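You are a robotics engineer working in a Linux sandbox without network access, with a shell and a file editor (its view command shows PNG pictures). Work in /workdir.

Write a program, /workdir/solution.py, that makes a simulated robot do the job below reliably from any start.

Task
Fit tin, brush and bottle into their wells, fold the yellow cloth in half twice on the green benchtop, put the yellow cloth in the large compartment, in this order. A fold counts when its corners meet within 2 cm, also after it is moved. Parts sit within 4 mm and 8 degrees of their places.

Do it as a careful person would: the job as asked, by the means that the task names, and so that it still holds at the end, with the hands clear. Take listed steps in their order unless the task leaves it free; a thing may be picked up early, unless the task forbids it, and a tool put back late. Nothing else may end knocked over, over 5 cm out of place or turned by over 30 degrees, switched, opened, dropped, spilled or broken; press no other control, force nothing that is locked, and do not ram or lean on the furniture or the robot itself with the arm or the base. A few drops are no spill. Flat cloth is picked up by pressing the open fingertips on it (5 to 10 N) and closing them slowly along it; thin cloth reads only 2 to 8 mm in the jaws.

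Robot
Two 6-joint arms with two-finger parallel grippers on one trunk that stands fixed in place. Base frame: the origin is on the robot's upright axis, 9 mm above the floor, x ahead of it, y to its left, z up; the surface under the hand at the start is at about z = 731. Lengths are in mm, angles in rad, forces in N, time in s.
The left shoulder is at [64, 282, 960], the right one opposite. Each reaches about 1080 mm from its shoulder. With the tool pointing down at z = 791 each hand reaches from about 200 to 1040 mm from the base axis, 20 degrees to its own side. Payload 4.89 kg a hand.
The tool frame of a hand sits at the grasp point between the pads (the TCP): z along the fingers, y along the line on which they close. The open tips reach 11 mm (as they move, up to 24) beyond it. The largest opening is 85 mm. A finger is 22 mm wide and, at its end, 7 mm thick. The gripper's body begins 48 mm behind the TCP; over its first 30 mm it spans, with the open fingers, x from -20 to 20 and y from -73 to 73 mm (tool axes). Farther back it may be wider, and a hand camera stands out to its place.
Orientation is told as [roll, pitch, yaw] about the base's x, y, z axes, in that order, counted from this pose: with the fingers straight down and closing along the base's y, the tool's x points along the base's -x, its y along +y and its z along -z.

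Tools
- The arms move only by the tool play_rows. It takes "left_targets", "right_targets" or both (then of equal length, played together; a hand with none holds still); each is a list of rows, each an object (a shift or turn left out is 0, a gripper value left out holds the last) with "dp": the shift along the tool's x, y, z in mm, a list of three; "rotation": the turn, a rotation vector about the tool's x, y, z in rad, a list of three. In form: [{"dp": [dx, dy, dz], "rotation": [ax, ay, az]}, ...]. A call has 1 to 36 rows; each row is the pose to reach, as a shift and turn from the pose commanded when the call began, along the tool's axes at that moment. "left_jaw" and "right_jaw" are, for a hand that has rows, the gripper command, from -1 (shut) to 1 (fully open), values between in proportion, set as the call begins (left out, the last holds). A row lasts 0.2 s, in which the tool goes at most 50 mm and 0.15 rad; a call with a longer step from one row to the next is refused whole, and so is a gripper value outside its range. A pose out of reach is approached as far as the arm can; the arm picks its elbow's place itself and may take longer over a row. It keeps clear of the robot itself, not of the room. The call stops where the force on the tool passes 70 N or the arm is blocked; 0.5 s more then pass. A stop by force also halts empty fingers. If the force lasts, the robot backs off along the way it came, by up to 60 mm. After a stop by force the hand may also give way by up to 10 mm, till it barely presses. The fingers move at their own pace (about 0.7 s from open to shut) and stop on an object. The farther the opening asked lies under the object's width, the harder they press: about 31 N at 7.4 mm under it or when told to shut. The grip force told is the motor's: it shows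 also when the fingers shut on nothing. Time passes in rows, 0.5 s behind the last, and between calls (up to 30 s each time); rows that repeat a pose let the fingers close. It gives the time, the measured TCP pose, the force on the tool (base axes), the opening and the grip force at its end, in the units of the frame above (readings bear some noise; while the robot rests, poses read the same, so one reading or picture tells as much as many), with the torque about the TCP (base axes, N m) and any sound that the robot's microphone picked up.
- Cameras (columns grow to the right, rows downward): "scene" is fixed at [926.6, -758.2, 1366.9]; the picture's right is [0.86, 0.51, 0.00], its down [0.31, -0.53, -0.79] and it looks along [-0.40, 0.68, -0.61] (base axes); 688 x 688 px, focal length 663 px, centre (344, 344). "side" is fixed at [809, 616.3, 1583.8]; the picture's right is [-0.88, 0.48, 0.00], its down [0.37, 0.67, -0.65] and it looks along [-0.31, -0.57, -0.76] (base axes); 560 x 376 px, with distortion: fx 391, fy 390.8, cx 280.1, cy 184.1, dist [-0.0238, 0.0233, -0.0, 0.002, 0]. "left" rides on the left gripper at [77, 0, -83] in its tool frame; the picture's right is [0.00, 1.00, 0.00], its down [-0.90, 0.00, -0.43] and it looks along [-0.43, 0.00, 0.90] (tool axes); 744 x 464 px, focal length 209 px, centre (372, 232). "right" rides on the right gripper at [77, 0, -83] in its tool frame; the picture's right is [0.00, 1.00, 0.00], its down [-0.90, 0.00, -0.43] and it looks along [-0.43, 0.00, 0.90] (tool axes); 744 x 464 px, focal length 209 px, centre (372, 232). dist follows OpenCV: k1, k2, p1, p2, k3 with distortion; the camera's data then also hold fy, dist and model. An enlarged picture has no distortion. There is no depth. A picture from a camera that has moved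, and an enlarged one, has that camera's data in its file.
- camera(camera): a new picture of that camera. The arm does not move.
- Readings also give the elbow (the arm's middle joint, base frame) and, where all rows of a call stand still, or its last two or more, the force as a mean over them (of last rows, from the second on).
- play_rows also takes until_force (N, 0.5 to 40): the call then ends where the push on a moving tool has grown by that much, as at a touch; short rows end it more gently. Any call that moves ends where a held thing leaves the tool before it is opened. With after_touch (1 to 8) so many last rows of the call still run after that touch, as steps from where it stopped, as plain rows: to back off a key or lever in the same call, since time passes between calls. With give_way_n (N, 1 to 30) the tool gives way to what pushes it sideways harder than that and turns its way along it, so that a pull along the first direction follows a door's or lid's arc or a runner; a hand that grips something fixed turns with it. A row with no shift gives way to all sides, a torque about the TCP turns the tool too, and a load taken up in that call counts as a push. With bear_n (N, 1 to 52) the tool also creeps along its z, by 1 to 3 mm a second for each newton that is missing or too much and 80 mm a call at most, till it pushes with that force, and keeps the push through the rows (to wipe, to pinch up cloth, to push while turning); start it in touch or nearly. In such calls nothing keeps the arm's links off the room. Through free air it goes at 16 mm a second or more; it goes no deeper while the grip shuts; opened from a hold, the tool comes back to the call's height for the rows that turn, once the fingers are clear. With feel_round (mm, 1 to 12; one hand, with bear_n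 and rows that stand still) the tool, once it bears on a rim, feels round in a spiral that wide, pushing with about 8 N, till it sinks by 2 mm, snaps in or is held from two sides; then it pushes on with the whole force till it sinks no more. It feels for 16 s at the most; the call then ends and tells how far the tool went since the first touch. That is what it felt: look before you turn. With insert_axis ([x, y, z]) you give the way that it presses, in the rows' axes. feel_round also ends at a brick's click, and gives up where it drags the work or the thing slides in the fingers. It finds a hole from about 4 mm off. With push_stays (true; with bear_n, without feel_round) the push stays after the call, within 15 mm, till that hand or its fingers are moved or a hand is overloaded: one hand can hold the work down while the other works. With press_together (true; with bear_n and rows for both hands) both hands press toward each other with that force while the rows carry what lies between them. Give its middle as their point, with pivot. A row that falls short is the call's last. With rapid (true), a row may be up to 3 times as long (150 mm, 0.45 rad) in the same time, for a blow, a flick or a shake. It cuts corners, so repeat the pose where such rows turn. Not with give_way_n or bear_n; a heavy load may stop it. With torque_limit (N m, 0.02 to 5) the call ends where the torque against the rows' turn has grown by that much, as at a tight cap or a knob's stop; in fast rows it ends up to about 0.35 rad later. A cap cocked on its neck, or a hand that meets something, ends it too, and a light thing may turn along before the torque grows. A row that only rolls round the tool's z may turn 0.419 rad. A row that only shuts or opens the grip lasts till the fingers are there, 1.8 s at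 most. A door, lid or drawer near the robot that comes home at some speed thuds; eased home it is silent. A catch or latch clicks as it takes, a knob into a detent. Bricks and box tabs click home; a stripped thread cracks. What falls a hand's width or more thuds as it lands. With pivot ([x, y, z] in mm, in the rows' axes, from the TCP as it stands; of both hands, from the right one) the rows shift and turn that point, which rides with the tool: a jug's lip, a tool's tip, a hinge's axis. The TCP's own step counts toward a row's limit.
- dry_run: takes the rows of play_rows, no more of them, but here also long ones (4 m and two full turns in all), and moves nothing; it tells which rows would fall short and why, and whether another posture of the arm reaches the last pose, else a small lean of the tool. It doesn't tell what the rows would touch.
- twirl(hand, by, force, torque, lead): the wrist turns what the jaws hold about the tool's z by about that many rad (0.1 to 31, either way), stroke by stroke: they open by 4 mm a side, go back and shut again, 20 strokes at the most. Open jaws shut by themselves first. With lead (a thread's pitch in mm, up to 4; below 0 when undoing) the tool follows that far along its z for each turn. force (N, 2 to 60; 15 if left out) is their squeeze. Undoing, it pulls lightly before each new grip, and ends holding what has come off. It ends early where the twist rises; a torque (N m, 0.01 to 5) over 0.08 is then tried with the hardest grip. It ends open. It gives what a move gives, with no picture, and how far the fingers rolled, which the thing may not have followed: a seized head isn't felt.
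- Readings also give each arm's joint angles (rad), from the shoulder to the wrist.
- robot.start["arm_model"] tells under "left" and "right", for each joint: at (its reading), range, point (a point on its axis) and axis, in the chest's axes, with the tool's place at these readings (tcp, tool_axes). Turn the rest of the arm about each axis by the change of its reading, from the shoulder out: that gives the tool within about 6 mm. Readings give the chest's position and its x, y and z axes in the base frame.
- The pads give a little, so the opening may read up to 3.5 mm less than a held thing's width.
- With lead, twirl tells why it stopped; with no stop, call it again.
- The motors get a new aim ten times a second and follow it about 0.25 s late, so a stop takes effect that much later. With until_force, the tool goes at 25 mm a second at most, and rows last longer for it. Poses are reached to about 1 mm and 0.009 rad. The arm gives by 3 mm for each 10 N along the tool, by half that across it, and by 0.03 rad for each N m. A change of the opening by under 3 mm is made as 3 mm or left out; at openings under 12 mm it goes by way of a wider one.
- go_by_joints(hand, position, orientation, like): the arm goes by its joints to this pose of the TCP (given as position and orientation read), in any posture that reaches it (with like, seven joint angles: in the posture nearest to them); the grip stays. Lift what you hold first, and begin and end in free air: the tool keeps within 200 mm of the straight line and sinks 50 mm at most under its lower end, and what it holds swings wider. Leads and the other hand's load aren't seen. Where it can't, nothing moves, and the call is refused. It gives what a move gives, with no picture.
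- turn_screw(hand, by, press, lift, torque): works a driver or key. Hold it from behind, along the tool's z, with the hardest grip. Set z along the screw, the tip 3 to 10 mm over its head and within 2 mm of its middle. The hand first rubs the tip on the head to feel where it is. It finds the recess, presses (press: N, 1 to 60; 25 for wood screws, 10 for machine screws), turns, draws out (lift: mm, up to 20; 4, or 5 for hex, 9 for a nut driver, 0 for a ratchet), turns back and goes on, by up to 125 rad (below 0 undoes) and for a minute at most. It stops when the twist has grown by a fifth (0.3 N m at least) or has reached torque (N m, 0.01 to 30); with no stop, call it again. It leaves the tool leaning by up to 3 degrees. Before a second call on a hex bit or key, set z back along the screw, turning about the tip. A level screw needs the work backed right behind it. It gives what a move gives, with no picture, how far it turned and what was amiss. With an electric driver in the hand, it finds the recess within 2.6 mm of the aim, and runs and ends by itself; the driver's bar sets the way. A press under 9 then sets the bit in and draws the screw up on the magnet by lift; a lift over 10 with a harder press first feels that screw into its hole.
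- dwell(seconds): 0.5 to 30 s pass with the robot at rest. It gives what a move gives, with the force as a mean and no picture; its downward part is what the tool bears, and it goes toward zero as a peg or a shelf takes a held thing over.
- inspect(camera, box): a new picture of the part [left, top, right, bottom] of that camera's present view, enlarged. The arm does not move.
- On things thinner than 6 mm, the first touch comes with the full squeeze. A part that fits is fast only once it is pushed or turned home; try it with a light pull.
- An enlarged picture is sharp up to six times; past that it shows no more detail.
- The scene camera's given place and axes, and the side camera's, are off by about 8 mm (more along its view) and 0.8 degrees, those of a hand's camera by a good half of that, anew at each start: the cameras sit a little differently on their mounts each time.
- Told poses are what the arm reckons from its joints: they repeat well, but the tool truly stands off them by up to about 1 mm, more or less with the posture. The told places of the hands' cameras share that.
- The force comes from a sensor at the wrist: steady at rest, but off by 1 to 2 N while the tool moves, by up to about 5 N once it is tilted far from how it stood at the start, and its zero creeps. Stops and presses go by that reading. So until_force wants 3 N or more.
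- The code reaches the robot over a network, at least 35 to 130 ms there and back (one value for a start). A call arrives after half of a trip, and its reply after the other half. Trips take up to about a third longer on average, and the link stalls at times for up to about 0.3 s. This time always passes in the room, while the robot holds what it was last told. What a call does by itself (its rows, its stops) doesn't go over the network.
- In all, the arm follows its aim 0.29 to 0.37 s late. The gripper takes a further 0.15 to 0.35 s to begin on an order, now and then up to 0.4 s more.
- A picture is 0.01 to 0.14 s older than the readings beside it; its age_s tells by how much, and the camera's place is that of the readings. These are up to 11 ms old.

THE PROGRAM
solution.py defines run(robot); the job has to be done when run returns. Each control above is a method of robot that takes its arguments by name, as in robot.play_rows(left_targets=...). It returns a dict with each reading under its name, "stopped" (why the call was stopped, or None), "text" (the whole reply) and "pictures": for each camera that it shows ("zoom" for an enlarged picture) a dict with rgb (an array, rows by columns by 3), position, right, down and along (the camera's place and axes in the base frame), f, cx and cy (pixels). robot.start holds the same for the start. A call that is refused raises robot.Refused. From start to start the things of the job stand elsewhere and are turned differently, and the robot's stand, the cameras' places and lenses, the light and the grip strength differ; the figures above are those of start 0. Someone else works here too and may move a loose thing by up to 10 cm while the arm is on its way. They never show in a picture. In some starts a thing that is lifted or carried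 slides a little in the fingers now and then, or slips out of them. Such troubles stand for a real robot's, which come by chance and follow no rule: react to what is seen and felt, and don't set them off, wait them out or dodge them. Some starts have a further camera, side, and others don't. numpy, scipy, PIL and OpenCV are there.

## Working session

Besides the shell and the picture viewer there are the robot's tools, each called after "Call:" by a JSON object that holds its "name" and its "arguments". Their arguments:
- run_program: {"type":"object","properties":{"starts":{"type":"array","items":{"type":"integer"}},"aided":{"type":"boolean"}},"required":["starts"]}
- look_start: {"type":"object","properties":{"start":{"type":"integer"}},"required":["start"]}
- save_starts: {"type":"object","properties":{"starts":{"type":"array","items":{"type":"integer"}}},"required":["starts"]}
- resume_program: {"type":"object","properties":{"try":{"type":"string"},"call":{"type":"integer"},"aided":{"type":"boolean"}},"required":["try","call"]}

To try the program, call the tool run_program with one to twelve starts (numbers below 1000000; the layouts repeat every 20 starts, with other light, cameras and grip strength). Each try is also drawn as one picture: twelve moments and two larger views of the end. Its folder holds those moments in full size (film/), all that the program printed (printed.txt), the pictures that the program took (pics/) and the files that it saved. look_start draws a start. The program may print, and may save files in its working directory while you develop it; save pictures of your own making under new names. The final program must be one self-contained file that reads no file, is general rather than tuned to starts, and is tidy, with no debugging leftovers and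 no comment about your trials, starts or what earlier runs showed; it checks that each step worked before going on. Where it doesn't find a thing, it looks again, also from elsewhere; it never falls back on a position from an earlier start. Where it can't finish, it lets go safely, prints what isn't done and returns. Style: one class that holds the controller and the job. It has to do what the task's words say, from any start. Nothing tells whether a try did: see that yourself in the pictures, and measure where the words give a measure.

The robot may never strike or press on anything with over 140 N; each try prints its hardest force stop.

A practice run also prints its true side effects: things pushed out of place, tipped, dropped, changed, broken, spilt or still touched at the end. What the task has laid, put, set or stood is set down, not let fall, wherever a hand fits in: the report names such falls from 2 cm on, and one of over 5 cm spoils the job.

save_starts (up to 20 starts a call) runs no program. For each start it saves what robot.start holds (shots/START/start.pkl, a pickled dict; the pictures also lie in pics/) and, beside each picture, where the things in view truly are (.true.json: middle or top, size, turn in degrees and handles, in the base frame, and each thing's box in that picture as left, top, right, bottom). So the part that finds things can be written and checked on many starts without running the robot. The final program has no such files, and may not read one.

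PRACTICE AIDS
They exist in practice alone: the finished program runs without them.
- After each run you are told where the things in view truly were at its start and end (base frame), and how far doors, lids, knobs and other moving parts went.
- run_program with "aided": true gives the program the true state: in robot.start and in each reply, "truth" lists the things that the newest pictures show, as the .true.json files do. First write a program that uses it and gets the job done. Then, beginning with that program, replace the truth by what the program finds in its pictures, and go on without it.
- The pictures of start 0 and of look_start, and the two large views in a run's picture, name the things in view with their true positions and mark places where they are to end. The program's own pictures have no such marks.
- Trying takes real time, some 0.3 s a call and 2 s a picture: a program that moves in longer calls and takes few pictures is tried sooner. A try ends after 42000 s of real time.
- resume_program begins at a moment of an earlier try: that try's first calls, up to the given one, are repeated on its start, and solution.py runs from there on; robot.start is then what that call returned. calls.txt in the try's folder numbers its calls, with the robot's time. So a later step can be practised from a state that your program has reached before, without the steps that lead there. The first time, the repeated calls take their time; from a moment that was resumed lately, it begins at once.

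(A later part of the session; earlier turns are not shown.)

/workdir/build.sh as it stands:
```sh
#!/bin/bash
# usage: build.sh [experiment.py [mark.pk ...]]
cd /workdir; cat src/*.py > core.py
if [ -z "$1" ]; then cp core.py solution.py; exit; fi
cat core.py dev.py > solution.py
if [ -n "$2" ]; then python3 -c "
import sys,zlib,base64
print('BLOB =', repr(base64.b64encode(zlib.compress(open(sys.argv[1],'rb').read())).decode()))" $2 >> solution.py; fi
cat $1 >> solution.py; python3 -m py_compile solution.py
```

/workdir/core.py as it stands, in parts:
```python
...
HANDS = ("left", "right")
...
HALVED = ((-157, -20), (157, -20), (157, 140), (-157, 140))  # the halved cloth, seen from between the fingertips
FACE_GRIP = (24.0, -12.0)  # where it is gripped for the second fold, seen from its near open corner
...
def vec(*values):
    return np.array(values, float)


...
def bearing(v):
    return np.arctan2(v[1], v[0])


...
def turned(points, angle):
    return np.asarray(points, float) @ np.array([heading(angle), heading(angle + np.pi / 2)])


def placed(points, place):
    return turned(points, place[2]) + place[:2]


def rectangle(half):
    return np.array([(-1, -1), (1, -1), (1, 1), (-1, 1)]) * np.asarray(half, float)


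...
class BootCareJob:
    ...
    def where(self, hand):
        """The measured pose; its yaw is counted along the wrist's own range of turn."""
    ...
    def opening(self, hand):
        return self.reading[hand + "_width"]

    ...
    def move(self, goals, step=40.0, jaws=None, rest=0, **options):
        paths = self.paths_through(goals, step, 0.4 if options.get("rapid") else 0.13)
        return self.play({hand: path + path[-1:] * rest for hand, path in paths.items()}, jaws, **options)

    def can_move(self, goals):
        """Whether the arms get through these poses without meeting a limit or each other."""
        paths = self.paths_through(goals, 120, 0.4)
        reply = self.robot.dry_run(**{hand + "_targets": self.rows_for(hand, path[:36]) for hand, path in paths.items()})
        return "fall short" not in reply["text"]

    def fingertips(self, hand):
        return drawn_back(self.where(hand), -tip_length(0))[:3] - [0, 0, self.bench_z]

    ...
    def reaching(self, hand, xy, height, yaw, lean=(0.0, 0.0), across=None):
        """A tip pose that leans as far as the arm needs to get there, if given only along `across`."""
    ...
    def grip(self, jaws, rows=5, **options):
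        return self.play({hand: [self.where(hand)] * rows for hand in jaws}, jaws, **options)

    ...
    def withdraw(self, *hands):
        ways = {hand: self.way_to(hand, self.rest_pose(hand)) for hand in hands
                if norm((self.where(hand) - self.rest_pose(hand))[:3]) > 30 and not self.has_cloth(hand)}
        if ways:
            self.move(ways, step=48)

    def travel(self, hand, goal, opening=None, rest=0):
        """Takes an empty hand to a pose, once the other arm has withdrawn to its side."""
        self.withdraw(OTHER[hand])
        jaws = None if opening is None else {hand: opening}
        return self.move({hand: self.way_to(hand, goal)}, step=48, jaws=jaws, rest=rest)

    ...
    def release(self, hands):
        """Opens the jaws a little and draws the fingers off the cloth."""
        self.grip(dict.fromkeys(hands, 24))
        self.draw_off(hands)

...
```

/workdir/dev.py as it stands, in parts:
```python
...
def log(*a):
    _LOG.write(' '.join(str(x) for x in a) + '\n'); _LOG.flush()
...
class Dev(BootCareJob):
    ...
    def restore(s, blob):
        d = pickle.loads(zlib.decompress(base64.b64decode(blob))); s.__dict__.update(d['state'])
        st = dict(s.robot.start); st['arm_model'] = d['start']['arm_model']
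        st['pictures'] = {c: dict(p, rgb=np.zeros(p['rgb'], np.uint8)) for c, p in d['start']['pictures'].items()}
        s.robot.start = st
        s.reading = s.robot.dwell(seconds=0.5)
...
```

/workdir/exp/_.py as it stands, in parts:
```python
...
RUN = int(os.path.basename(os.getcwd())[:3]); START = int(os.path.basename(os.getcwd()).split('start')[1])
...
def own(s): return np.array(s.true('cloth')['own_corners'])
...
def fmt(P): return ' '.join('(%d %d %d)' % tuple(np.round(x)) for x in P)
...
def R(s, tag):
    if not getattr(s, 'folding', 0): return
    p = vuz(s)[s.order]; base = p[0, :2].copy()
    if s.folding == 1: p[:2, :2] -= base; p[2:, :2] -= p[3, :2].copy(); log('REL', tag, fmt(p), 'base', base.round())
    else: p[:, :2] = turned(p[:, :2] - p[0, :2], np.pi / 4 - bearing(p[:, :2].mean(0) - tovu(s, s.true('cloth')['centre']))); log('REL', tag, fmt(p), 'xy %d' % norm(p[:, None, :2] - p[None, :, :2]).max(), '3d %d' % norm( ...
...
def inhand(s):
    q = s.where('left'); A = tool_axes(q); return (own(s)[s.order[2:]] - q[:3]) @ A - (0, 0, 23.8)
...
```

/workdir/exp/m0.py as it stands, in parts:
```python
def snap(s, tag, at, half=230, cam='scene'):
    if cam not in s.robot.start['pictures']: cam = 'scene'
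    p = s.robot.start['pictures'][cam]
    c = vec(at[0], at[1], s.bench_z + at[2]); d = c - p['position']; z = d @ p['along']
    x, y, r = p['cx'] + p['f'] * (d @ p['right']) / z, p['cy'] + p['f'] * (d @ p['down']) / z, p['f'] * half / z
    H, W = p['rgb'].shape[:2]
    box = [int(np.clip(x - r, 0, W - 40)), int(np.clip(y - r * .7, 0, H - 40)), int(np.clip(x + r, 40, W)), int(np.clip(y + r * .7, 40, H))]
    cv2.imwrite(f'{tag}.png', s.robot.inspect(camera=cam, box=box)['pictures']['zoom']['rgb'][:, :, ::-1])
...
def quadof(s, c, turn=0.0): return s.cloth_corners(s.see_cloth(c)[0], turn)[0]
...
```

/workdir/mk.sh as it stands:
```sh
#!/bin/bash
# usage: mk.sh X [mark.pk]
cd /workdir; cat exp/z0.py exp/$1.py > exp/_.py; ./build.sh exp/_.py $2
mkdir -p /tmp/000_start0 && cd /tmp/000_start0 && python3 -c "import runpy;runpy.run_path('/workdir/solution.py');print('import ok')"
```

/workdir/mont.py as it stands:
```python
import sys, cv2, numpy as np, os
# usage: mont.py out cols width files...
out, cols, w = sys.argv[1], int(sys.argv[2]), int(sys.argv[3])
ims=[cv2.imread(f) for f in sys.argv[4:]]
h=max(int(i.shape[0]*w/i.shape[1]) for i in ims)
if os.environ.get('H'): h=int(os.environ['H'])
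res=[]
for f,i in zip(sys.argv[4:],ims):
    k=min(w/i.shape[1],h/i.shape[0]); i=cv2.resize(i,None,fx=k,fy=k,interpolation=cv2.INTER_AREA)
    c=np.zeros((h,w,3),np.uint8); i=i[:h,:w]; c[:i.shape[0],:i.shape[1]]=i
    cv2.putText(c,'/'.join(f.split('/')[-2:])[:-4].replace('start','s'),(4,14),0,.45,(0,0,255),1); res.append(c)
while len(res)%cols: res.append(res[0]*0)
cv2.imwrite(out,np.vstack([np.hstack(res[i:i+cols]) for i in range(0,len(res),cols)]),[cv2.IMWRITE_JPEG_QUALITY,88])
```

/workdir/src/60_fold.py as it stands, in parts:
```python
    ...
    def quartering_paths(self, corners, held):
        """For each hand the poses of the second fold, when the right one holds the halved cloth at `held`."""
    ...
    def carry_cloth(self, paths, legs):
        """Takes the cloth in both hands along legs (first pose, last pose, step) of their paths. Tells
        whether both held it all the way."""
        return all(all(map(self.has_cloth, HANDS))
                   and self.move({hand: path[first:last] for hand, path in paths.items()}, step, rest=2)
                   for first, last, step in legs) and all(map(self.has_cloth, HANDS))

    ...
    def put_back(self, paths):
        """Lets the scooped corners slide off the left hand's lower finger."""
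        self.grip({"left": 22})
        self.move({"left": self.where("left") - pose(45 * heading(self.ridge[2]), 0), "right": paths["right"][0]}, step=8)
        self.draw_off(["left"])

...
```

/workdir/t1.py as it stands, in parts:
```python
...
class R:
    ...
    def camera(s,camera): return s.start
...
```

```bash
cd /workdir && grep -H "MARK once\|^ridge" runs/087_start{0,1,14,4}/log.txt; ls runs/087_start1/*.png | grep -v "/v[0-9]"; H=250 python3 mont.py view/m.jpg 3 400 runs/087_start{1,14,2,4}/tip0.png runs/087_start{0,4}/tip1.png; grep -h WIDTHS runs/085*/log.txt
```

```text
runs/087_start0/log.txt:ridge [635.    70.     0.08] stage [679.74  27.48   0.07]
runs/087_start0/log.txt:MARK once1 call 374
runs/087_start0/log.txt:MARK once1 call 389
runs/087_start1/log.txt:ridge [645.    70.     0.08] stage [672.6   10.36   0.1 ]
runs/087_start1/log.txt:MARK once0 call 149
runs/087_start1/log.txt:MARK once0 call 164
runs/087_start1/log.txt:MARK once0 call 179
runs/087_start14/log.txt:ridge [650.    60.     0.08] stage [624.47 -28.88  -0.17]
runs/087_start14/log.txt:MARK once0 call 130
runs/087_start14/log.txt:MARK once0 call 145
runs/087_start14/log.txt:MARK once0 call 160
runs/087_start14/log.txt:MARK once1 call 412
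runs/087_start14/log.txt:MARK once1 call 427
runs/087_start4/log.txt:ridge [640.    70.     0.08] stage [662.57 101.5    0.12]
runs/087_start4/log.txt:MARK once0 call 176
runs/087_start4/log.txt:MARK once1 call 424
runs/087_start4/log.txt:MARK once1 call 439
runs/087_start4/log.txt:MARK once1 call 454
runs/087_start1/film.png
runs/087_start1/tip0.png
WIDTHS [2.9, 2.9] (4 0 -21) (1 -1 -22)
WIDTHS [2.3, 2.3] (3 0 -10) (15 0 -18)
WIDTHS [2.5, 2.5] (12 1 -21) (15 -1 -11)
WIDTHS [2.5, 2.8] (8 0 -24) (15 -1 -18)
WIDTHS [2.8, 2.5] (1 1 -7) (13 -1 -15)
WIDTHS [2.7, 2.7] (3 1 0) (0 0 -20)
WIDTHS [2.7, 2.3] (-3 1 -11) (11 0 -17)
WIDTHS [2.3, 2.3] (-6 0 -31) (-2 0 -26)
WIDTHS [3.1, 2.7] (22 -5 -28) (25 -16 -3)
WIDTHS [2.7, 2.7] (2 1 -5) (14 -1 -23)
WIDTHS [1.6, 2.6] (-13 19 20) (7 -1 -9)
WIDTHS [2.8, 2.4] (7 0 -22) (5 -1 -21)
WIDTHS [2.0, 2.5] (-26 5 24) (5 0 -13)
WIDTHS [2.0, 2.5] (-25 1 28) (3 0 -16)
WIDTHS [2.4, 2.4] (11 0 -10) (10 0 -19)
WIDTHS [2.4, 2.4] (0 0 -28) (1 -1 -26)
WIDTHS [2.4, 2.7] (1 1 -18) (8 -1 -20)
WIDTHS [2.9, 2.9] (9 0 -14) (8 0 -19)
WIDTHS [2.0, 2.0] (-21 11 -20) (12 0 -9)
WIDTHS [2.3, 2.3] (-1 1 -15) (13 -1 -16)
WIDTHS [2.4, 2.9] (-3 14 4) (13 0 -11)
WIDTHS [2.4, 2.4] (12 0 -10) (10 -1 -17)
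WIDTHS [2.9, 2.4] (-14 1 10) (16 0 -21)
WIDTHS [3.1, 2.5] (5 1 1) (9 -1 -21)
WIDTHS [2.5, 2.5] (5 1 -17) (4 -1 -17)
```

View /workdir/view/m.jpg

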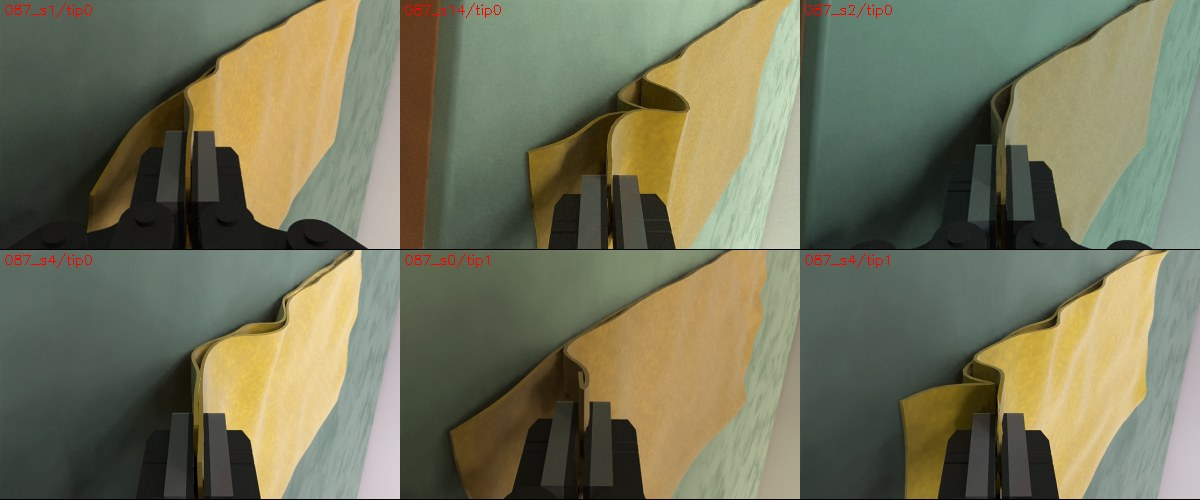

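```bash
cd /workdir && cat exp/m0.py - > exp/j1.py <<'E'
def wide(s, tag): cv2.imwrite(f'{tag}.png', s.robot.inspect(camera='left', box=[222, 150, 522, 338])['pictures']['zoom']['rgb'][:, :, ::-1])
V = [(1.0, ((0, -72, 50, 66, 15), (8, -72, 33, 66, 80), (35, -72, 33, 66, 80), (57, -72, 33, 66, 80), (57, -48, 33, 66, 55), (47, -48, 25, 44, 50), (39, -48, 18, 22, 45), (37, -19, 17, 22, 28))),
     (0.8, ((-5, -70, 45, 60, 15), (5, -70, 25, 60, 75), (30, -70, 25, 60, 75), (48, -70, 25, 60, 75), (48, -45, 25, 60, 75), (48, -17, 25, 60, 75), (48, -17, 25, 60, 35)))]
@guarded
def run(s):
    global SCOOPING_WAY, SCOOPING_LEAN
    s.restore(BLOB); c = placed(HALVED, s.ridge)
    for k, (SCOOPING_LEAN, SCOOPING_WAY) in enumerate(V):
        c = quadof(s, c); s.folding = 1; R(s, 'back'); paths = s.quartering_paths(c, s.fingertips('right')[:2])
        s.travel('left', paths['left'][0], SCOOPING_WAY[0][3])
        for i in range(1, len(SCOOPING_WAY)):
            s.move({h: p[i] for h, p in paths.items()}, 5, {'left': SCOOPING_WAY[i][3]}, until_force=20); log(i, s.fingertips('left').round(1), s.reading['left_ft_force'], s.opening('left'))
            if i < 5: wide(s, f'w{k}_{i}')
            if i in (1, 3): snap(s, f's{k}_{i}', vec(*c[3] - (0, 70), 20), 130, 'side')
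        s.grip({'left': 0}); wide(s, f'w{k}_9'); log('WIDTHS', s.opening('left'), fmt(inhand(s)))
        s.put_back(paths)
E
./mk.sh j1 runs/087_start1/mark_once0.pk
```

```text
import ok
```

Call:
{"name": "resume_program", "arguments": {"try": "087_start1", "call": 149, "aided": true}}

```text
start 1: the program ran to its end; ended at 480 s after 44 calls; force stops 0; side effects: care cloth is still touched; picture: runs/088_start1/film.png
truly, at the start (base frame, mm): red balm tin middle [582.0, 324.0, 751.0], turned -137.0 degrees; boot brush middle [585.0, -10.0, 752.0], turned 22.0 degrees; small oil bottle middle [558.0, 186.0, 771.0], turned -73.0 degrees; yellow cloth middle [741.0, 256.0, 756.0], its own corners [[762.0, 378.0, 739.0], [712.0, 272.0, 739.0], [797.0, 130.0, 739.0], [654.0, 283.0, 739.0]], 29% lying open; green benchtop top [836.0, -50.0, 738.0], turned -84.0 degrees; large compartment top [674.0, -402.0, 742.0], turned -84.0 degrees; black care box middle [714.0, -398.0, 753.0], turned -84.0 degrees
truly, at the end (base frame, mm): red balm tin middle [477.0, 487.0, 751.0], turned -114.0 degrees; boot brush middle [576.0, 496.0, 752.0], turned 25.0 degrees; small oil bottle middle [674.0, 508.0, 771.0], turned -45.0 degrees; yellow cloth middle [639.0, 137.0, 741.0], its own corners [[475.0, 198.0, 745.0], [783.0, 219.0, 751.0], [789.0, 223.0, 741.0], [478.0, 198.0, 741.0]], 51% lying open; green benchtop top [836.0, -50.0, 738.0], turned -84.0 degrees; large compartment top [674.0, -402.0, 742.0], turned -84.0 degrees
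```

```bash
cd /workdir; cat runs/088_start1/log.txt | cut -c1-200; cd runs/088_start1; H=220 python3 ../../mont.py ../../view/m.jpg 5 350 w0_*.png w1_*.png s0_*.png s1_*.png
```

```text
SEE [4 423s] (-331 280 13) (-22 274 13) (-17 276 3) (-332 280 3) open 0.51 quad [316. 159. 317. 158.] stray 18 [17.  1.  5.  4.]
REL back (0 0 3) (-5 -2 13) (1 0 13) (0 0 3) base [-17. 276.]
MARK once0 call 4
1 [489.9 126.4  32.8] [-0.7, -1.4, -1.6] 66.3
2 [516.2 130.2  32.5] [-1.1, -1.0, -2.2] 66.3
3 [537.8 131.6  33.2] [-0.7, -1.1, -1.8] 66.3
4 [535.5 155.3  33.4] [-0.5, -1.3, -1.8] 66.3
5 [526.1 155.3  25. ] [-0.2, -1.2, -1.6] 44.0
6 [517.1 153.9  17.7] [-0.4, -1.0, -2.1] 22.0
7 [513.7 182.2  17. ] [-0.9, -1.5, -1.7] 22.0
WIDTHS 1.6 (18 0 -26) (-4 -24 -21)
   TEXT 22 ["left hand (row 3: the arm would meet the robot's body; short by 5.0 mm and 0.0 rad)"]
   TEXT 23 ["left hand (row 1: the arm would meet the robot's body; short by 17.0 mm and 0.07 rad)"]
SEE [26 453s] (-331 279 8) (-24 274 13) (-18 276 3) (-330 263 3) open 0.48 quad [316. 159. 318. 155.] stray 17 [16.  2.  5.  5.]
REL back (0 0 3) (-6 -2 13) (0 16 8) (0 0 3) base [-18. 276.]
MARK once0 call 26
1 [485.8 124.9  24.5] [-0.7, -0.7, -1.3] 60.5
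2 [509.8 128.3  24.8] [-0.9, -0.9, -1.7] 60.5
3 [528.  129.5  25.5] [-0.9, -0.9, -1.2] 60.5
4 [525.6 153.9  25. ] [-0.6, -1.2, -1.4] 60.5
5 [523.3 181.5  26.3] [0.2, -5.1, 0.9] 60.8
6 [522.4 182.   24.8] [-0.4, -4.7, -0.5] 60.5
WIDTHS 2.8 (26 6 -28) (14 -18 5)
END 479.5 real 232.3875608444214 cpu 1.533800918
```

View /workdir/view/m.jpg

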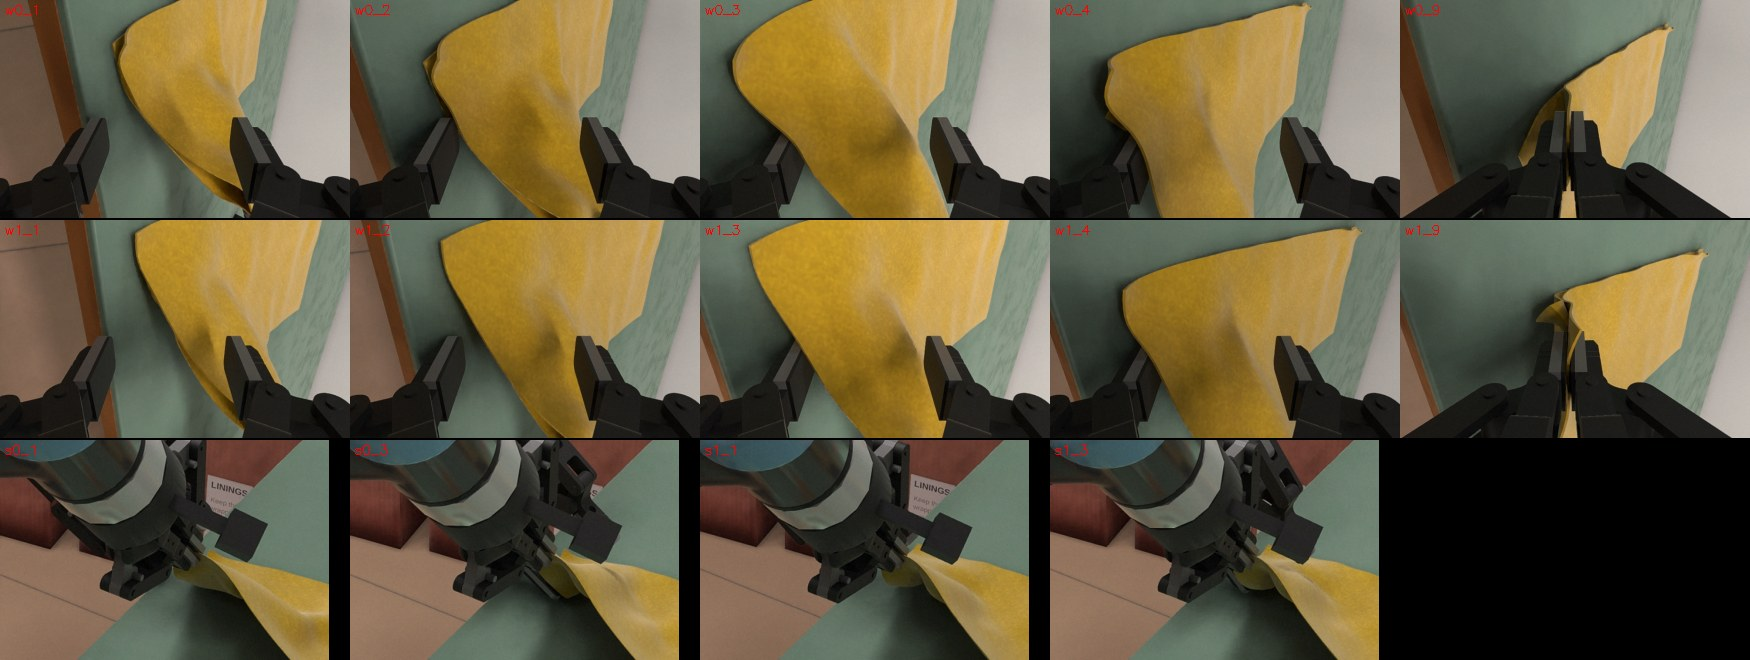

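```bash
cd /workdir && cat exp/m0.py - > exp/j1.py <<'E'
def wide(s, tag): cv2.imwrite(f'{tag}.png', s.robot.inspect(camera='left', box=[252, 200, 492, 350])['pictures']['zoom']['rgb'][:, :, ::-1])
V = [(1.0, ((0, -72, 50, 66, 15), (8, -72, 33, 66, 80), (57, -72, 33, 66, 80), (57, -55, 33, 66, 77), (57, -42, 33, 66, 74), (57, -30, 33, 66, 72), (57, -19, 33, 66, 70), (57, -19, 33, 66, 35))),
     (0.8, ((-5, -70, 45, 60, 15), (5, -70, 25, 60, 75), (48, -70, 25, 60, 75), (48, -55, 25, 60, 75), (48, -42, 25, 60, 75), (48, -30, 25, 60, 75), (48, -17, 25, 60, 75), (48, -17, 25, 60, 35)))]
@guarded
def run(s):
    global SCOOPING_WAY, SCOOPING_LEAN
    s.restore(BLOB); c = placed(HALVED, s.ridge); k = RUN - 89
    SCOOPING_LEAN, SCOOPING_WAY = V[k]
    c = quadof(s, c); s.folding = 1; R(s, 'back'); paths = s.quartering_paths(c, s.fingertips('right')[:2])
    rel = lambda: fmt(np.column_stack([turned(own(s)[s.order[2:], :2] - c[3], -s.ridge[2]), own(s)[s.order[2:], 2] - s.bench_z]))
    s.travel('left', paths['left'][0], SCOOPING_WAY[0][3]); log(rel())
    for i in range(1, len(SCOOPING_WAY)):
        s.move({h: p[i] for h, p in paths.items()}, 5, {'left': SCOOPING_WAY[i][3]}, until_force=20); f = s.reading['left_ft_force']
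        if i > 1: wide(s, f'w{k}_{i}'); log(SCOOPING_WAY[i], f, rel())
    s.grip({'left': 0}); wide(s, f'w{k}_9'); log('WIDTHS', s.opening('left'), fmt(inhand(s)))
E
./mk.sh j1 runs/087_start1/mark_once0.pk
```

```text
import ok
```

Call:
{"name": "resume_program", "arguments": {"try": "087_start1", "call": 149, "aided": true}}

```text
start 1: the program ran to its end; ended at 445 s after 20 calls; force stops 0; side effects: care cloth is still touched; picture: runs/089_start1/film.png
truly, at the start (base frame, mm): red balm tin middle [582.0, 324.0, 751.0], turned -137.0 degrees; boot brush middle [585.0, -10.0, 752.0], turned 22.0 degrees; small oil bottle middle [558.0, 186.0, 771.0], turned -73.0 degrees; yellow cloth middle [741.0, 256.0, 756.0], its own corners [[762.0, 378.0, 739.0], [712.0, 272.0, 739.0], [797.0, 130.0, 739.0], [654.0, 283.0, 739.0]], 29% lying open; green benchtop top [836.0, -50.0, 738.0], turned -84.0 degrees; large compartment top [674.0, -402.0, 742.0], turned -84.0 degrees; black care box middle [714.0, -398.0, 753.0], turned -84.0 degrees
truly, at the end (base frame, mm): red balm tin middle [477.0, 487.0, 751.0], turned -114.0 degrees; boot brush middle [576.0, 496.0, 752.0], turned 25.0 degrees; small oil bottle middle [674.0, 508.0, 771.0], turned -45.0 degrees; yellow cloth middle [641.0, 137.0, 745.0], its own corners [[500.0, 204.0, 791.0], [783.0, 219.0, 751.0], [789.0, 223.0, 741.0], [479.0, 194.0, 742.0]], 49% lying open; green benchtop top [836.0, -50.0, 738.0], turned -84.0 degrees; large compartment top [674.0, -402.0, 742.0], turned -84.0 degrees
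```

Call:
{"name": "resume_program", "arguments": {"try": "087_start1", "call": 149, "aided": true}}

```text
start 1: the program ran to its end; ended at 445 s after 20 calls; force stops 0; side effects: care cloth is still touched; picture: runs/090_start1/film.png
truly, at the start (base frame, mm): red balm tin middle [582.0, 324.0, 751.0], turned -137.0 degrees; boot brush middle [585.0, -10.0, 752.0], turned 22.0 degrees; small oil bottle middle [558.0, 186.0, 771.0], turned -73.0 degrees; yellow cloth middle [741.0, 256.0, 756.0], its own corners [[762.0, 378.0, 739.0], [712.0, 272.0, 739.0], [797.0, 130.0, 739.0], [654.0, 283.0, 739.0]], 29% lying open; green benchtop top [836.0, -50.0, 738.0], turned -84.0 degrees; large compartment top [674.0, -402.0, 742.0], turned -84.0 degrees; black care box middle [714.0, -398.0, 753.0], turned -84.0 degrees
truly, at the end (base frame, mm): red balm tin middle [477.0, 487.0, 751.0], turned -114.0 degrees; boot brush middle [576.0, 496.0, 752.0], turned 25.0 degrees; small oil bottle middle [674.0, 508.0, 771.0], turned -45.0 degrees; yellow cloth middle [642.0, 135.0, 744.0], its own corners [[521.0, 177.0, 767.0], [783.0, 220.0, 751.0], [789.0, 223.0, 741.0], [481.0, 180.0, 752.0]], 48% lying open; green benchtop top [836.0, -50.0, 738.0], turned -84.0 degrees; large compartment top [674.0, -402.0, 742.0], turned -84.0 degrees
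```

```bash
cd /workdir; cat runs/089_start1/log.txt runs/090_start1/log.txt | cut -c1-200;  H=190 python3 mont.py view/m.jpg 7 280 runs/089_start1/w0_*.png runs/090_start1/w1_*.png
```

```text
SEE [4 423s] (-331 280 13) (-22 274 13) (-17 276 3) (-332 280 3) open 0.51 quad [316. 159. 318. 158.] stray 18 [17.  1.  6.  4.]
REL back (0 0 3) (-5 -2 13) (1 0 13) (0 0 3) base [-17. 276.]
MARK once0 call 4
(3 -5 13) (2 -4 3)
(57, -72, 33, 66, 80) [-1.1, -0.9, -1.8] (5 -24 11) (12 -39 2)
(57, -55, 33, 66, 77) [-0.5, -1.4, -1.8] (7 -13 14) (13 -37 2)
(57, -42, 33, 66, 74) [-0.4, -1.2, -2.2] (9 -6 20) (15 -23 1)
(57, -30, 33, 66, 72) [-0.8, -3.4, -0.7] (14 -1 31) (18 -9 1)
(57, -19, 33, 66, 70) [-0.4, -6.6, 0.3] (13 3 34) (22 3 8)
(57, -19, 33, 66, 35) [-1.0, -9.1, -0.6] (16 2 31) (20 3 2)
WIDTHS 1.6 (21 0 -38) (13 -53 -30)
END 445.0 real 116.53371953964233 cpu 0.836045149
SEE [4 423s] (-331 280 13) (-22 274 13) (-17 276 3) (-332 280 3) open 0.51 quad [316. 159. 318. 158.] stray 18 [17.  1.  6.  4.]
REL back (0 0 3) (-5 -2 13) (1 0 13) (0 0 3) base [-17. 276.]
MARK once0 call 4
(3 -5 13) (2 -4 3)
(48, -70, 25, 60, 75) [-0.7, -0.7, -1.4] (10 -27 13) (8 -29 3)
(48, -55, 25, 60, 75) [-0.5, -0.9, -1.5] (7 -22 12) (5 -24 3)
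(48, -42, 25, 60, 75) [-0.8, -1.3, -1.6] (21 -14 21) (4 -24 3)
(48, -30, 25, 60, 75) [-0.6, -1.0, -1.3] (20 -11 27) (3 -25 3)
(48, -17, 25, 60, 75) [-0.4, -1.1, -1.8] (18 -13 27) (2 -25 2)
(48, -17, 25, 60, 35) [-0.3, -0.8, -1.7] (20 -16 31) (2 -20 5)
WIDTHS 1.9 (-8 0 -5) (-2 -39 -23)
END 444.5 real 109.0848228931427 cpu 0.839279822
```

View /workdir/view/m.jpg

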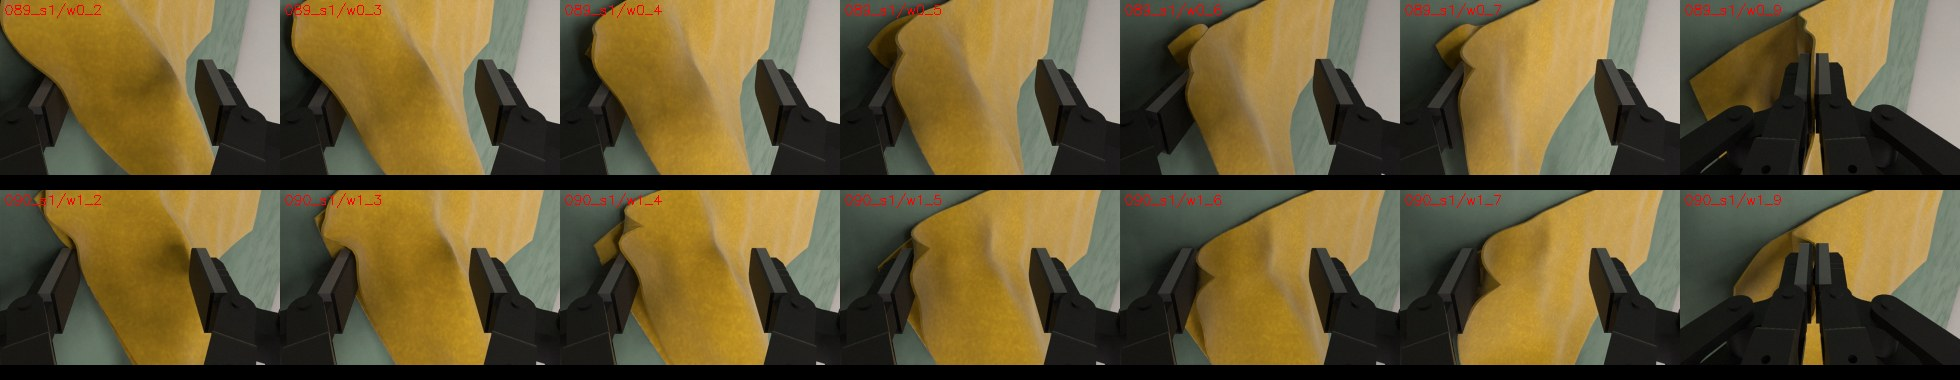

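```bash
cd /workdir && ls -lt exp | head -30 | awk '{print $6,$7,$8,$9}' | tr '\n' ';'; ls runs/085_start0 | grep -v "^[vo][0-9]" | tr '\n' ' '; for f in g1 g2 g3 m6; do echo "== $f"; diff exp/m0.py exp/$f.py | grep '^>' | cut -c3-230 | head -32; done
```

```text
   ;Jan 5 08:59 _.py;Jan 5 08:59 j1.py;Jan 5 07:43 h3.py;Jan 5 07:43 z0.py;Jan 5 06:35 h2.py;Jan 5 05:29 h1.py;Jan 5 04:51 g3.py;Jan 5 04:29 g1.py;Jan 5 03:51 g2.py;Jan 5 03:51 m0.py;Jan 5 02:09 m1.py;Jan 5 01:53 v0.py;Jan 5 01:48 m6.py;Jan 5 01:02 m5.py;Jan 5 00:32 m4.py;Jan 5 00:16 m3.py;Jan 5 00:10 m2.py;Jan 4 17:51 z2.py;Jan 4 17:08 z1.py;Jan 4 14:35 q0.py;Jan 4 14:23 q1.py;Jan 4 13:56 r1.py;Jan 4 13:36 n3.py;Jan 4 12:13 n2.py;Jan 4 12:13 n0.py;Jan 4 12:00 n1.py;Jan 4 11:21 s2.py;Jan 4 09:57 b2.py;Jan 4 09:02 b1.py;boxed0.png boxed1.png calls.txt film film.png log.txt mark_flat0.pk mark_flat1.pk mark_once0.pk mark_once1.pk mark_parts.pk mark_twice0.pk mark_twice1.pk once0.png once1.png pics printed.txt solution.py tip0.png tip1.png twice0.png twice1.png == g1
import re
def why(s, paths):
    ap = s.approaches({h: p[0] for h, p in paths.items()})
    P = s.paths_through({h: ap[h] + p + s.way_off(p[-1]) for h, p in paths.items()}, 120, 0.6)
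    t = s.robot.dry_run(**{h + "_targets": s.rows_for(h, p[:36]) for h, p in P.items()})['text']
    r = min(s.spare_reach(h, q) for h in HANDS for q in paths[h] + s.way_off(paths[h][-1]))
    out = '%4d ' % r
    for h, row, w, mm in re.findall(r'(left|right) hand would fall short:[^(]*\(row (\d+): (.*?); short by (\d+)', t):
        out += h[0] + row + ('A' if 'other arm' in w else 'B' if 'body' in w else 'S' if 'stretch' in w else 'j' + w[6]) + ' '
    s.N = len(P['left'])
    return out.ljust(19)
@guarded
def run(s):
    cheat(s); s.withdraw(*HANDS)
    a = (-0.25, 0, 0.25, 0.5)[START]
    log('angle', a, 'y -60..240')
    for x in (440, 480, 520, 560, 600):
        row1, row2 = '', ''
        for y in range(-60, 241, 60):
            end = vec(x, y, a)
            row2 += why(s, s.quartering_paths(placed(rectangle((79, 157)) + (61, 0), end), placed((0, -143), end), 0.7)); n = s.N
            row1 += why(s, s.halving_paths(placed(rectangle((155, 155)) + (110, 0), end), end))
        log(x, 'F2', n, row2); log(x, 'F1', s.N, row1)
== g2
@guarded
def run(s):
    s.restore(BLOB); s.cycle = 0
    c = quadof(s, s.stage_corners()); s.withdraw(*HANDS)
    end = vec(*turned((545, 50), s.stage[2]), s.stage[2])
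    if not s.halve(c, end): return
    c = quadof(s, placed(rectangle((76, 152)) + (56, 0), end)); log('corners', fmt(np.column_stack([tovu(s, c), np.zeros(4)])))
    _b2(s, c)
    paths = s.quartering_paths(c, s.fingertips('right')[:2], 0.7)
    s.travel('left', paths['left'][0], SCOOPING_GAP)
    P = s.paths_through(paths, 120, 0.4)
    log(len(P['left']), s.robot.dry_run(**{h + "_targets": s.rows_for(h, p[:36]) for h, p in P.items()})['text'][:500])
    at = vec(*(c[0] + c[1]) / 2, 30)
    for i in range(1, len(paths['left'])):
        if i == 5: s.grip({'left': 0}, rows=7); tipshot(s, 'left', 'shut'); log('W', [s.opening(h) for h in HANDS], fmt(inhand(s)))
        ok = s.move({h: p[i] for h, p in paths.items()}, step=5 if i < 5 else 15, rest=1, **(dict(until_force=10) if i < 5 else {}))
        snap(s, f's{i:02d}', at if i < 6 else vec(*c.mean(0), 50), 150 if i < 6 else 220, 'side')
        snap(s, f'r{i:02d}', at if i < 6 else vec(*c.mean(0), 50), 150 if i < 6 else 220)
        if i < 5: tipshot(s, 'left', f't{i}')
        log(i, ok, fmt(vuz(s)[s.order] - s.own0), '|', fmt(inhand(s)), [s.opening(h) for h in HANDS])
    s.release(HANDS); c = quadof(s, c[[2, 3]].repeat(2, 0) + turned(rectangle((1, 1)), 0) + (0, -70)); R(s, 'fold2'); snap(s, 's20', vec(*c.mean(0), 0), 140, 'side')
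== g3
@guarded
def run(s):
    s.restore(BLOB); s.cycle = 0; s.choose_ridge(); log('ridge', s.ridge, 'stage', s.stage)
    c = quadof(s, s.stage_corners())
    if not s.halve(c): return
    c = quadof(s, placed(HALVED, s.ridge)); log('corners', fmt(np.column_stack([turned(c - s.ridge[:2], -s.ridge[2]), np.zeros(4)])))
    _b2(s, c)
    paths = s.quartering_paths(c, s.fingertips('right')[:2])
    s.travel('left', paths['left'][0], SCOOPING_GAP)
    P = s.paths_through(paths, 120, 0.4)
    log(len(P['left']), s.robot.dry_run(**{h + "_targets": s.rows_for(h, p[:36]) for h, p in P.items()})['text'][:500])
    at = vec(*(c[0] + c[3]) / 2, 30)
    for i in range(1, len(paths['left'])):
        if i == 5: s.grip({'left': 0}, rows=7); tipshot(s, 'left', 'shut'); log('W', [s.opening(h) for h in HANDS], fmt(inhand(s)))
        ok = s.move({h: p[i] for h, p in paths.items()}, step=5 if i < 5 else 15, rest=1, **(dict(until_force=10) if i < 5 else {}))
        snap(s, f's{i:02d}', at if i < 6 else vec(*c.mean(0), 50), 150 if i < 6 else 220, 'side')
        if i < 5: tipshot(s, 'left', f't{i}')
        log(i, ok, fmt(vuz(s)[s.order] - s.own0), '|', fmt(inhand(s)), [s.opening(h) for h in HANDS])
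    s.release(HANDS); c = quadof(s, placed(rectangle((80, 80)) + (78, 60), s.ridge)); R(s, 'fold2'); snap(s, 's20', vec(*c.mean(0), 0), 140, 'side')
    s.pat(c, 2); c = quadof(s, c); s.corners = c; s.mark('twice0')
    hold = s.draw_in(c[0], unit(c[0] - c[2])); c = quadof(s, placed(rectangle((80, 80)) + COMPARTMENT_MIDDLE, s.box), 1.5)
    s.pat(c, 2); c = quadof(s, c, 1.5); snap(s, f's21', vec(*c.mean(0), 0), 140)
== m6
_mv = Dev.move
def _move(s, goals, step=40.0, *a, **k):
    r = _mv(s, goals, step, *a, **k)
    if step == 8 and getattr(s, 'folding', 0) == 2 and len(goals) == 2:
        log('LIFTED', [s.opening(h) for h in HANDS]); [tipshot(s, h, f'tip{s.cycle}{h[0]}') for h in HANDS]
    return r
Dev.move = _move
def pat(s, corner, out, insets, force, gap=0, across=False):
    for d in insets:
        p = corner - d * out; hand = s.handier(p); q = s.reaching(hand, p, s.ground(p) + 4, s.easy_yaw(hand, p, bearing(out) + across * np.pi / 2))
        s.withdraw(OTHER[hand])
        s.move({hand: (s.way_to(hand, drawn_back(q, 100)) if norm((s.where(hand) - q)[:3]) > 80 else []) + [drawn_back(q, 28)]}, jaws={hand: gap})
        s.move({hand: drawn_back(q, 6)}, step=5, until_force=5); s.grip({hand: gap}, rows=6, bear_n=force); R(s, 'under')
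        s.move({hand: drawn_back(q, 28)}, step=10); R(s, f'pat {d} {force}')
    s.rise(hand, 130)
_mv3 = Dev.move
def _move3(s, goals, step=40.0, *a, **k):
    r = _mv3(s, goals, step, *a, **k)
    if step in (8, 20, 145) and len(goals) == 2:
        for cam in ('side', 'scene'): snap(s, f'way{step:03d}{cam}', (s.fingertips('left') + s.fingertips('right')) / 2 * (1, 1, 0.5), 190, cam)
    return r
Dev.move = _move3
@guarded
def run(s):
    s.restore(BLOB); c = s.corners; s.verbose = 1; s.fold_over(dict(FOLDS[1], offset=5.0), c); c = quadof(s, c)
after('grip', lambda s, r, *a: log('grip', r, [s.opening(h) for h in HANDS], [s.reading[h + '_ft_force'] for h in HANDS]) or R(s, 'g'))
```

```bash
cd /workdir; grep -n -A22 "def quartering_paths" runs/085_start0/solution.py | cut -c1-170; grep -n "SCOOPING_" runs/085_start0/solution.py | head -4 | cut -c1-200; ls runs | tail -3
```

```text
1265:    def quartering_paths(self, corners, held):
1266-        """For each hand the poses of SCOOPING_WAY and FOLDING_ARC, when the right one holds the halved cloth at `held`."""
1267-        crease = vec(*(corners[2] + corners[3]) / 2, bearing(corners[2] - corners[3]))
1268-        corner, held = turned(np.array([corners[3], held]) - crease[:2], -crease[2])
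1269-        paths = {hand: [] for hand in HANDS}
1270-
1271-        def add(hand, xy, height, yaw, lean):
1272-            paths[hand].append(self.reaching(hand, placed(xy, crease), height, crease[2] + yaw, turned(lean, crease[2])))
1273-
1274-        for ahead, aside, height, lift in SCOOPING_WAY:
1275-            add("left", corner + (ahead, aside), height, -np.pi / 2, (SCOOPING_LEAN, 0))
1276-            add("right", held + 0.35 * (lift - 15), lift, np.pi, (0, LAYING_LEAN))
1277-        grip = corner + FACE_GRIP
1278-        for ahead, up, lean, roll, tilt in FOLDING_ARC:
1279-            shift = (1 + ahead) / 2 * vec(*LANDING_SHIFT)
1280-            add("left", grip * (-ahead, 1) + shift, -up * grip[0], -np.pi / 2, (lean, 0))
1281-            add("right", held * (-ahead, 1) + shift, -up * held[0], (1 - roll) * np.pi, (0, tilt))
1282-        return paths
1283-
1284-    def carry_cloth(self, paths, legs):
1285-        """Takes the cloth in both hands along legs (first pose, last pose, step) of their paths. Tells
1286-        whether both held it all the way."""
1287-        return all(all(map(self.has_cloth, HANDS))
60:SCOOPING_LEAN, SCOOPING_GAP = 0.8, 60.0
61:SCOOPING_WAY = ((-5, -70, 45, 15), (5, -70, 25, 75), (48, -70, 25, 75), (48, -17, 25, 75), (48, -17, 25, 35))
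1266:        """For each hand the poses of SCOOPING_WAY and FOLDING_ARC, when the right one holds the halved cloth at `held`."""
1274:        for ahead, aside, height, lift in SCOOPING_WAY:
088_start1
089_start1
090_start1
```

```bash
cd /workdir && cat exp/m0.py - > exp/j2.py <<'E'
@guarded
def run(s):
    s.restore(BLOB); c = s.corners; s.folding = 1
    F = vec(*c[3], bearing(c[2] - c[3]))
    P = lambda h, a, b, z, yaw, lean: s.reaching(h, placed((a, b), F), z, F[2] + yaw, turned(lean, F[2]))
    rel = lambda: fmt(np.column_stack([turned(own(s)[s.order, :2] - F[:2], -F[2]), own(s)[s.order, 2] - s.bench_z]))
    h0 = s.where('right'); log(turned(s.fingertips('right')[:2] - F[:2], -F[2]))
    s.withdraw('left'); s.robot.camera(camera='scene'); log(rel())
    way = [P('right', a, b, z, np.pi, (0, l)) for a, b, z, l in ((28, -115, 80, .7), (50, -80, 140, .6), (68, -55, 185, .5))]
    for i, q in enumerate(way):
        s.move({'right': q}, 12, rest=2)
        if i:
            for cam in ('side', 'scene'): snap(s, f's{i}{cam}', vec(*c.mean(0), 70), 220, cam)
            log(i, rel())
    s.move({'right': way[1::-1] + [h0]}, 12, rest=2); snap(s, f's9', vec(*c.mean(0), 70), 220, 'side'); log('back', rel())
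    for x in (-40, -20, 0, 20, 40):
        log(x, [(yaw, l, s.can_move({'left': [P('left', x + 60, -40, 200, yaw, (0.5, 0)), P('left', x, -40, 65, yaw, (l, 0))]})) for yaw in (0, -0.8) for l in (1.0, 1.2, 1.4)])
E
./mk.sh j2 runs/089_start1/mark_once0.pk
```

```text
import ok
```

Call:
{"name": "resume_program", "arguments": {"try": "087_start1", "call": 149, "aided": true}}

```text
start 1: the program ran to its end; ended at 443 s after 42 calls; force stops 0; side effects: care cloth is still touched; picture: runs/091_start1/film.png
truly, at the start (base frame, mm): red balm tin middle [582.0, 324.0, 751.0], turned -137.0 degrees; boot brush middle [585.0, -10.0, 752.0], turned 22.0 degrees; small oil bottle middle [558.0, 186.0, 771.0], turned -73.0 degrees; yellow cloth middle [741.0, 256.0, 756.0], its own corners [[762.0, 378.0, 739.0], [712.0, 272.0, 739.0], [797.0, 130.0, 739.0], [654.0, 283.0, 739.0]], 29% lying open; green benchtop top [836.0, -50.0, 738.0], turned -84.0 degrees; large compartment top [674.0, -402.0, 742.0], turned -84.0 degrees; black care box middle [714.0, -398.0, 753.0], turned -84.0 degrees
truly, at the end (base frame, mm): red balm tin middle [477.0, 487.0, 751.0], turned -114.0 degrees; boot brush middle [576.0, 496.0, 752.0], turned 25.0 degrees; small oil bottle middle [674.0, 508.0, 771.0], turned -45.0 degrees; yellow cloth middle [608.0, 131.0, 744.0], its own corners [[493.0, 127.0, 739.0], [754.0, 198.0, 751.0], [760.0, 200.0, 742.0], [526.0, 100.0, 739.0]], 43% lying open; green benchtop top [836.0, -50.0, 738.0], turned -84.0 degrees; large compartment top [674.0, -402.0, 742.0], turned -84.0 degrees
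```

```bash
cd /workdir; cat runs/091_start1/log.txt | cut -c1-200;  H=330 python3 mont.py view/m.jpg 3 470 runs/091_start1/s[0-9]*.png
```

```text
[  15.54 -141.63]
(316 -3 3) (311 -6 13) (3 -5 13) (2 -4 3)
1 (304 -13 3) (298 -16 13) (9 -55 14) (22 -76 7)
2 (285 -25 3) (279 -26 13) (15 -51 64) (47 -86 52)
back (284 -24 4) (278 -25 13) (12 -73 1) (42 -102 1)
-40 [(0, 1.0, True), (0, 1.2, False), (0, 1.4, False), (-0.8, 1.0, True), (-0.8, 1.2, False), (-0.8, 1.4, False)]
-20 [(0, 1.0, True), (0, 1.2, False), (0, 1.4, False), (-0.8, 1.0, True), (-0.8, 1.2, False), (-0.8, 1.4, False)]
0 [(0, 1.0, True), (0, 1.2, False), (0, 1.4, False), (-0.8, 1.0, True), (-0.8, 1.2, False), (-0.8, 1.4, False)]
20 [(0, 1.0, True), (0, 1.2, True), (0, 1.4, True), (-0.8, 1.0, True), (-0.8, 1.2, True), (-0.8, 1.4, True)]
40 [(0, 1.0, True), (0, 1.2, True), (0, 1.4, True), (-0.8, 1.0, True), (-0.8, 1.2, True), (-0.8, 1.4, True)]
END 438.9 real 90.73807835578918 cpu 0.639300145
```

View /workdir/view/m.jpg

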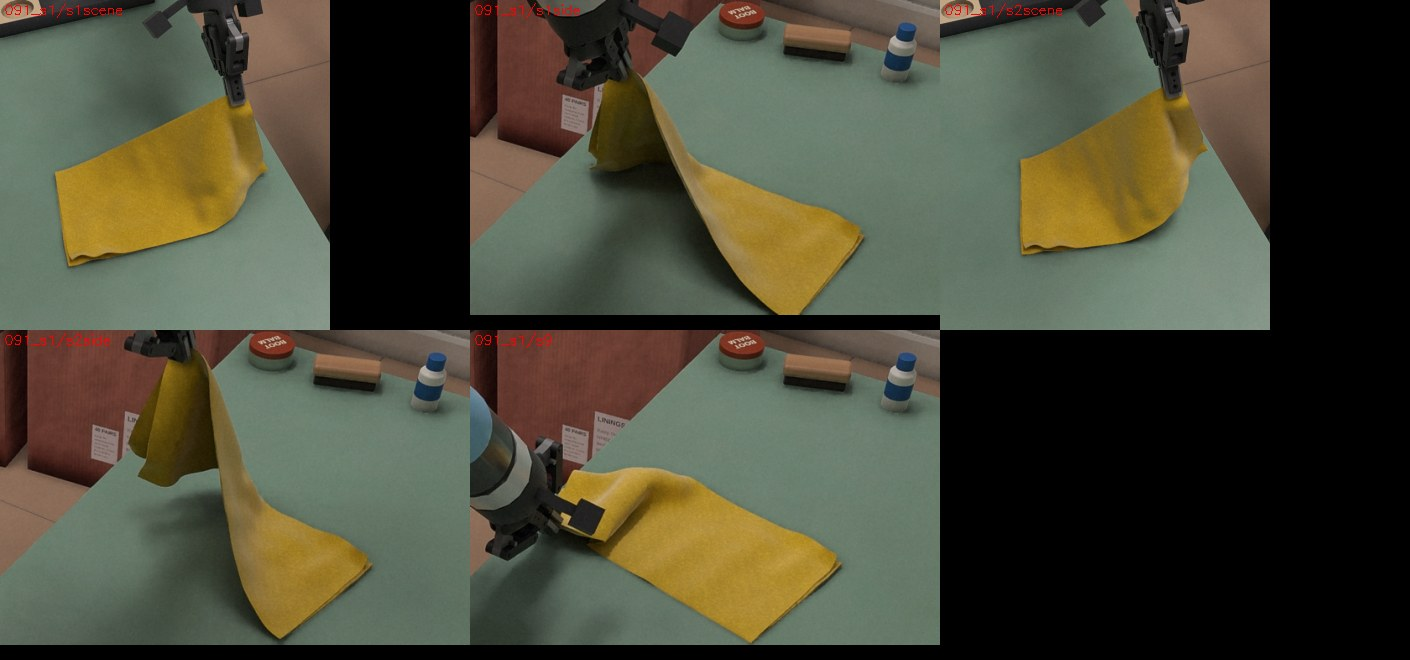

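```bash
cd /workdir && cat exp/m0.py - > exp/j3.py <<'E'
def wide(s, tag): cv2.imwrite(f'{tag}.png', s.robot.inspect(camera='left', box=[252, 190, 492, 340])['pictures']['zoom']['rgb'][:, :, ::-1])
IN = [((0, -66, 50, 66), (0, 0, 15)), ((4, -66, 32, 66), (8, 28, 88)), ((56, -66, 32, 66), (8, 28, 88))]
V = [(IN + [((56, -66, 32, 9), (8, 28, 88)), ((52, -66, 32, 9), (4, 5, 50)), ((48, -22, 30, 9), (4, 0, 42))], (34, -19)),
     (IN + [((48, -66, 30, 30), (8, 28, 88))], (28, -58)),
     (IN + [((56, -66, 32, 30), (8, 28, 88)), ((52, -52, 32, 30), (8, 15, 65)), ((48, -35, 30, 30), (4, 0, 42))], (32, -32))]
@guarded
def run(s):
    global FACE_GRIP
    s.restore(BLOB); c = s.corners; s.folding = 1; k = RUN - 92
    F = vec(*c[3], bearing(c[2] - c[3]))
    P = lambda h, a, b, z, yaw, lean: s.reaching(h, placed((a, b), F), z, F[2] + yaw, turned(lean, F[2]))
    rel = lambda: fmt(np.column_stack([turned(own(s)[s.order, :2] - F[:2], -F[2]), own(s)[s.order, 2] - s.bench_z]))
    h = turned(s.fingertips('right')[:2] - F[:2], -F[2]); way, FACE_GRIP = V[k]
    paths = s.quartering_paths(c, s.fingertips('right')[:2])
    for i, (l, r) in enumerate(way):
        g = dict(left=P('left', *l[:3], -np.pi / 2, (1.0, 0)), right=P('right', h[0] + r[0], h[1] + r[1], r[2], np.pi, (0, 0.7)))
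        if i == 0: s.travel('left', g['left'], l[3]); continue
        s.move(g, 5, {'left': l[3]}, until_force=20); f = s.reading['left_ft_force']
        wide(s, f'w{i}'); log(l, r, f, rel())
    s.grip({'left': 0}); wide(s, f'w8'); log('WIDTHS', s.opening('left'), fmt(inhand(s)))
    s.carry_cloth(paths, ((len(SCOOPING_WAY), None, 15),)); wide(s, 'w9'); s.release(HANDS)
    c = quadof(s, placed(rectangle((80, 80)) + (78, 60), s.ridge)); R(s, 'fold2'); snap(s, 'wz', vec(*c.mean(0), 0), 130)
E
./mk.sh j3 runs/089_start1/mark_once0.pk
```

```text
import ok
```

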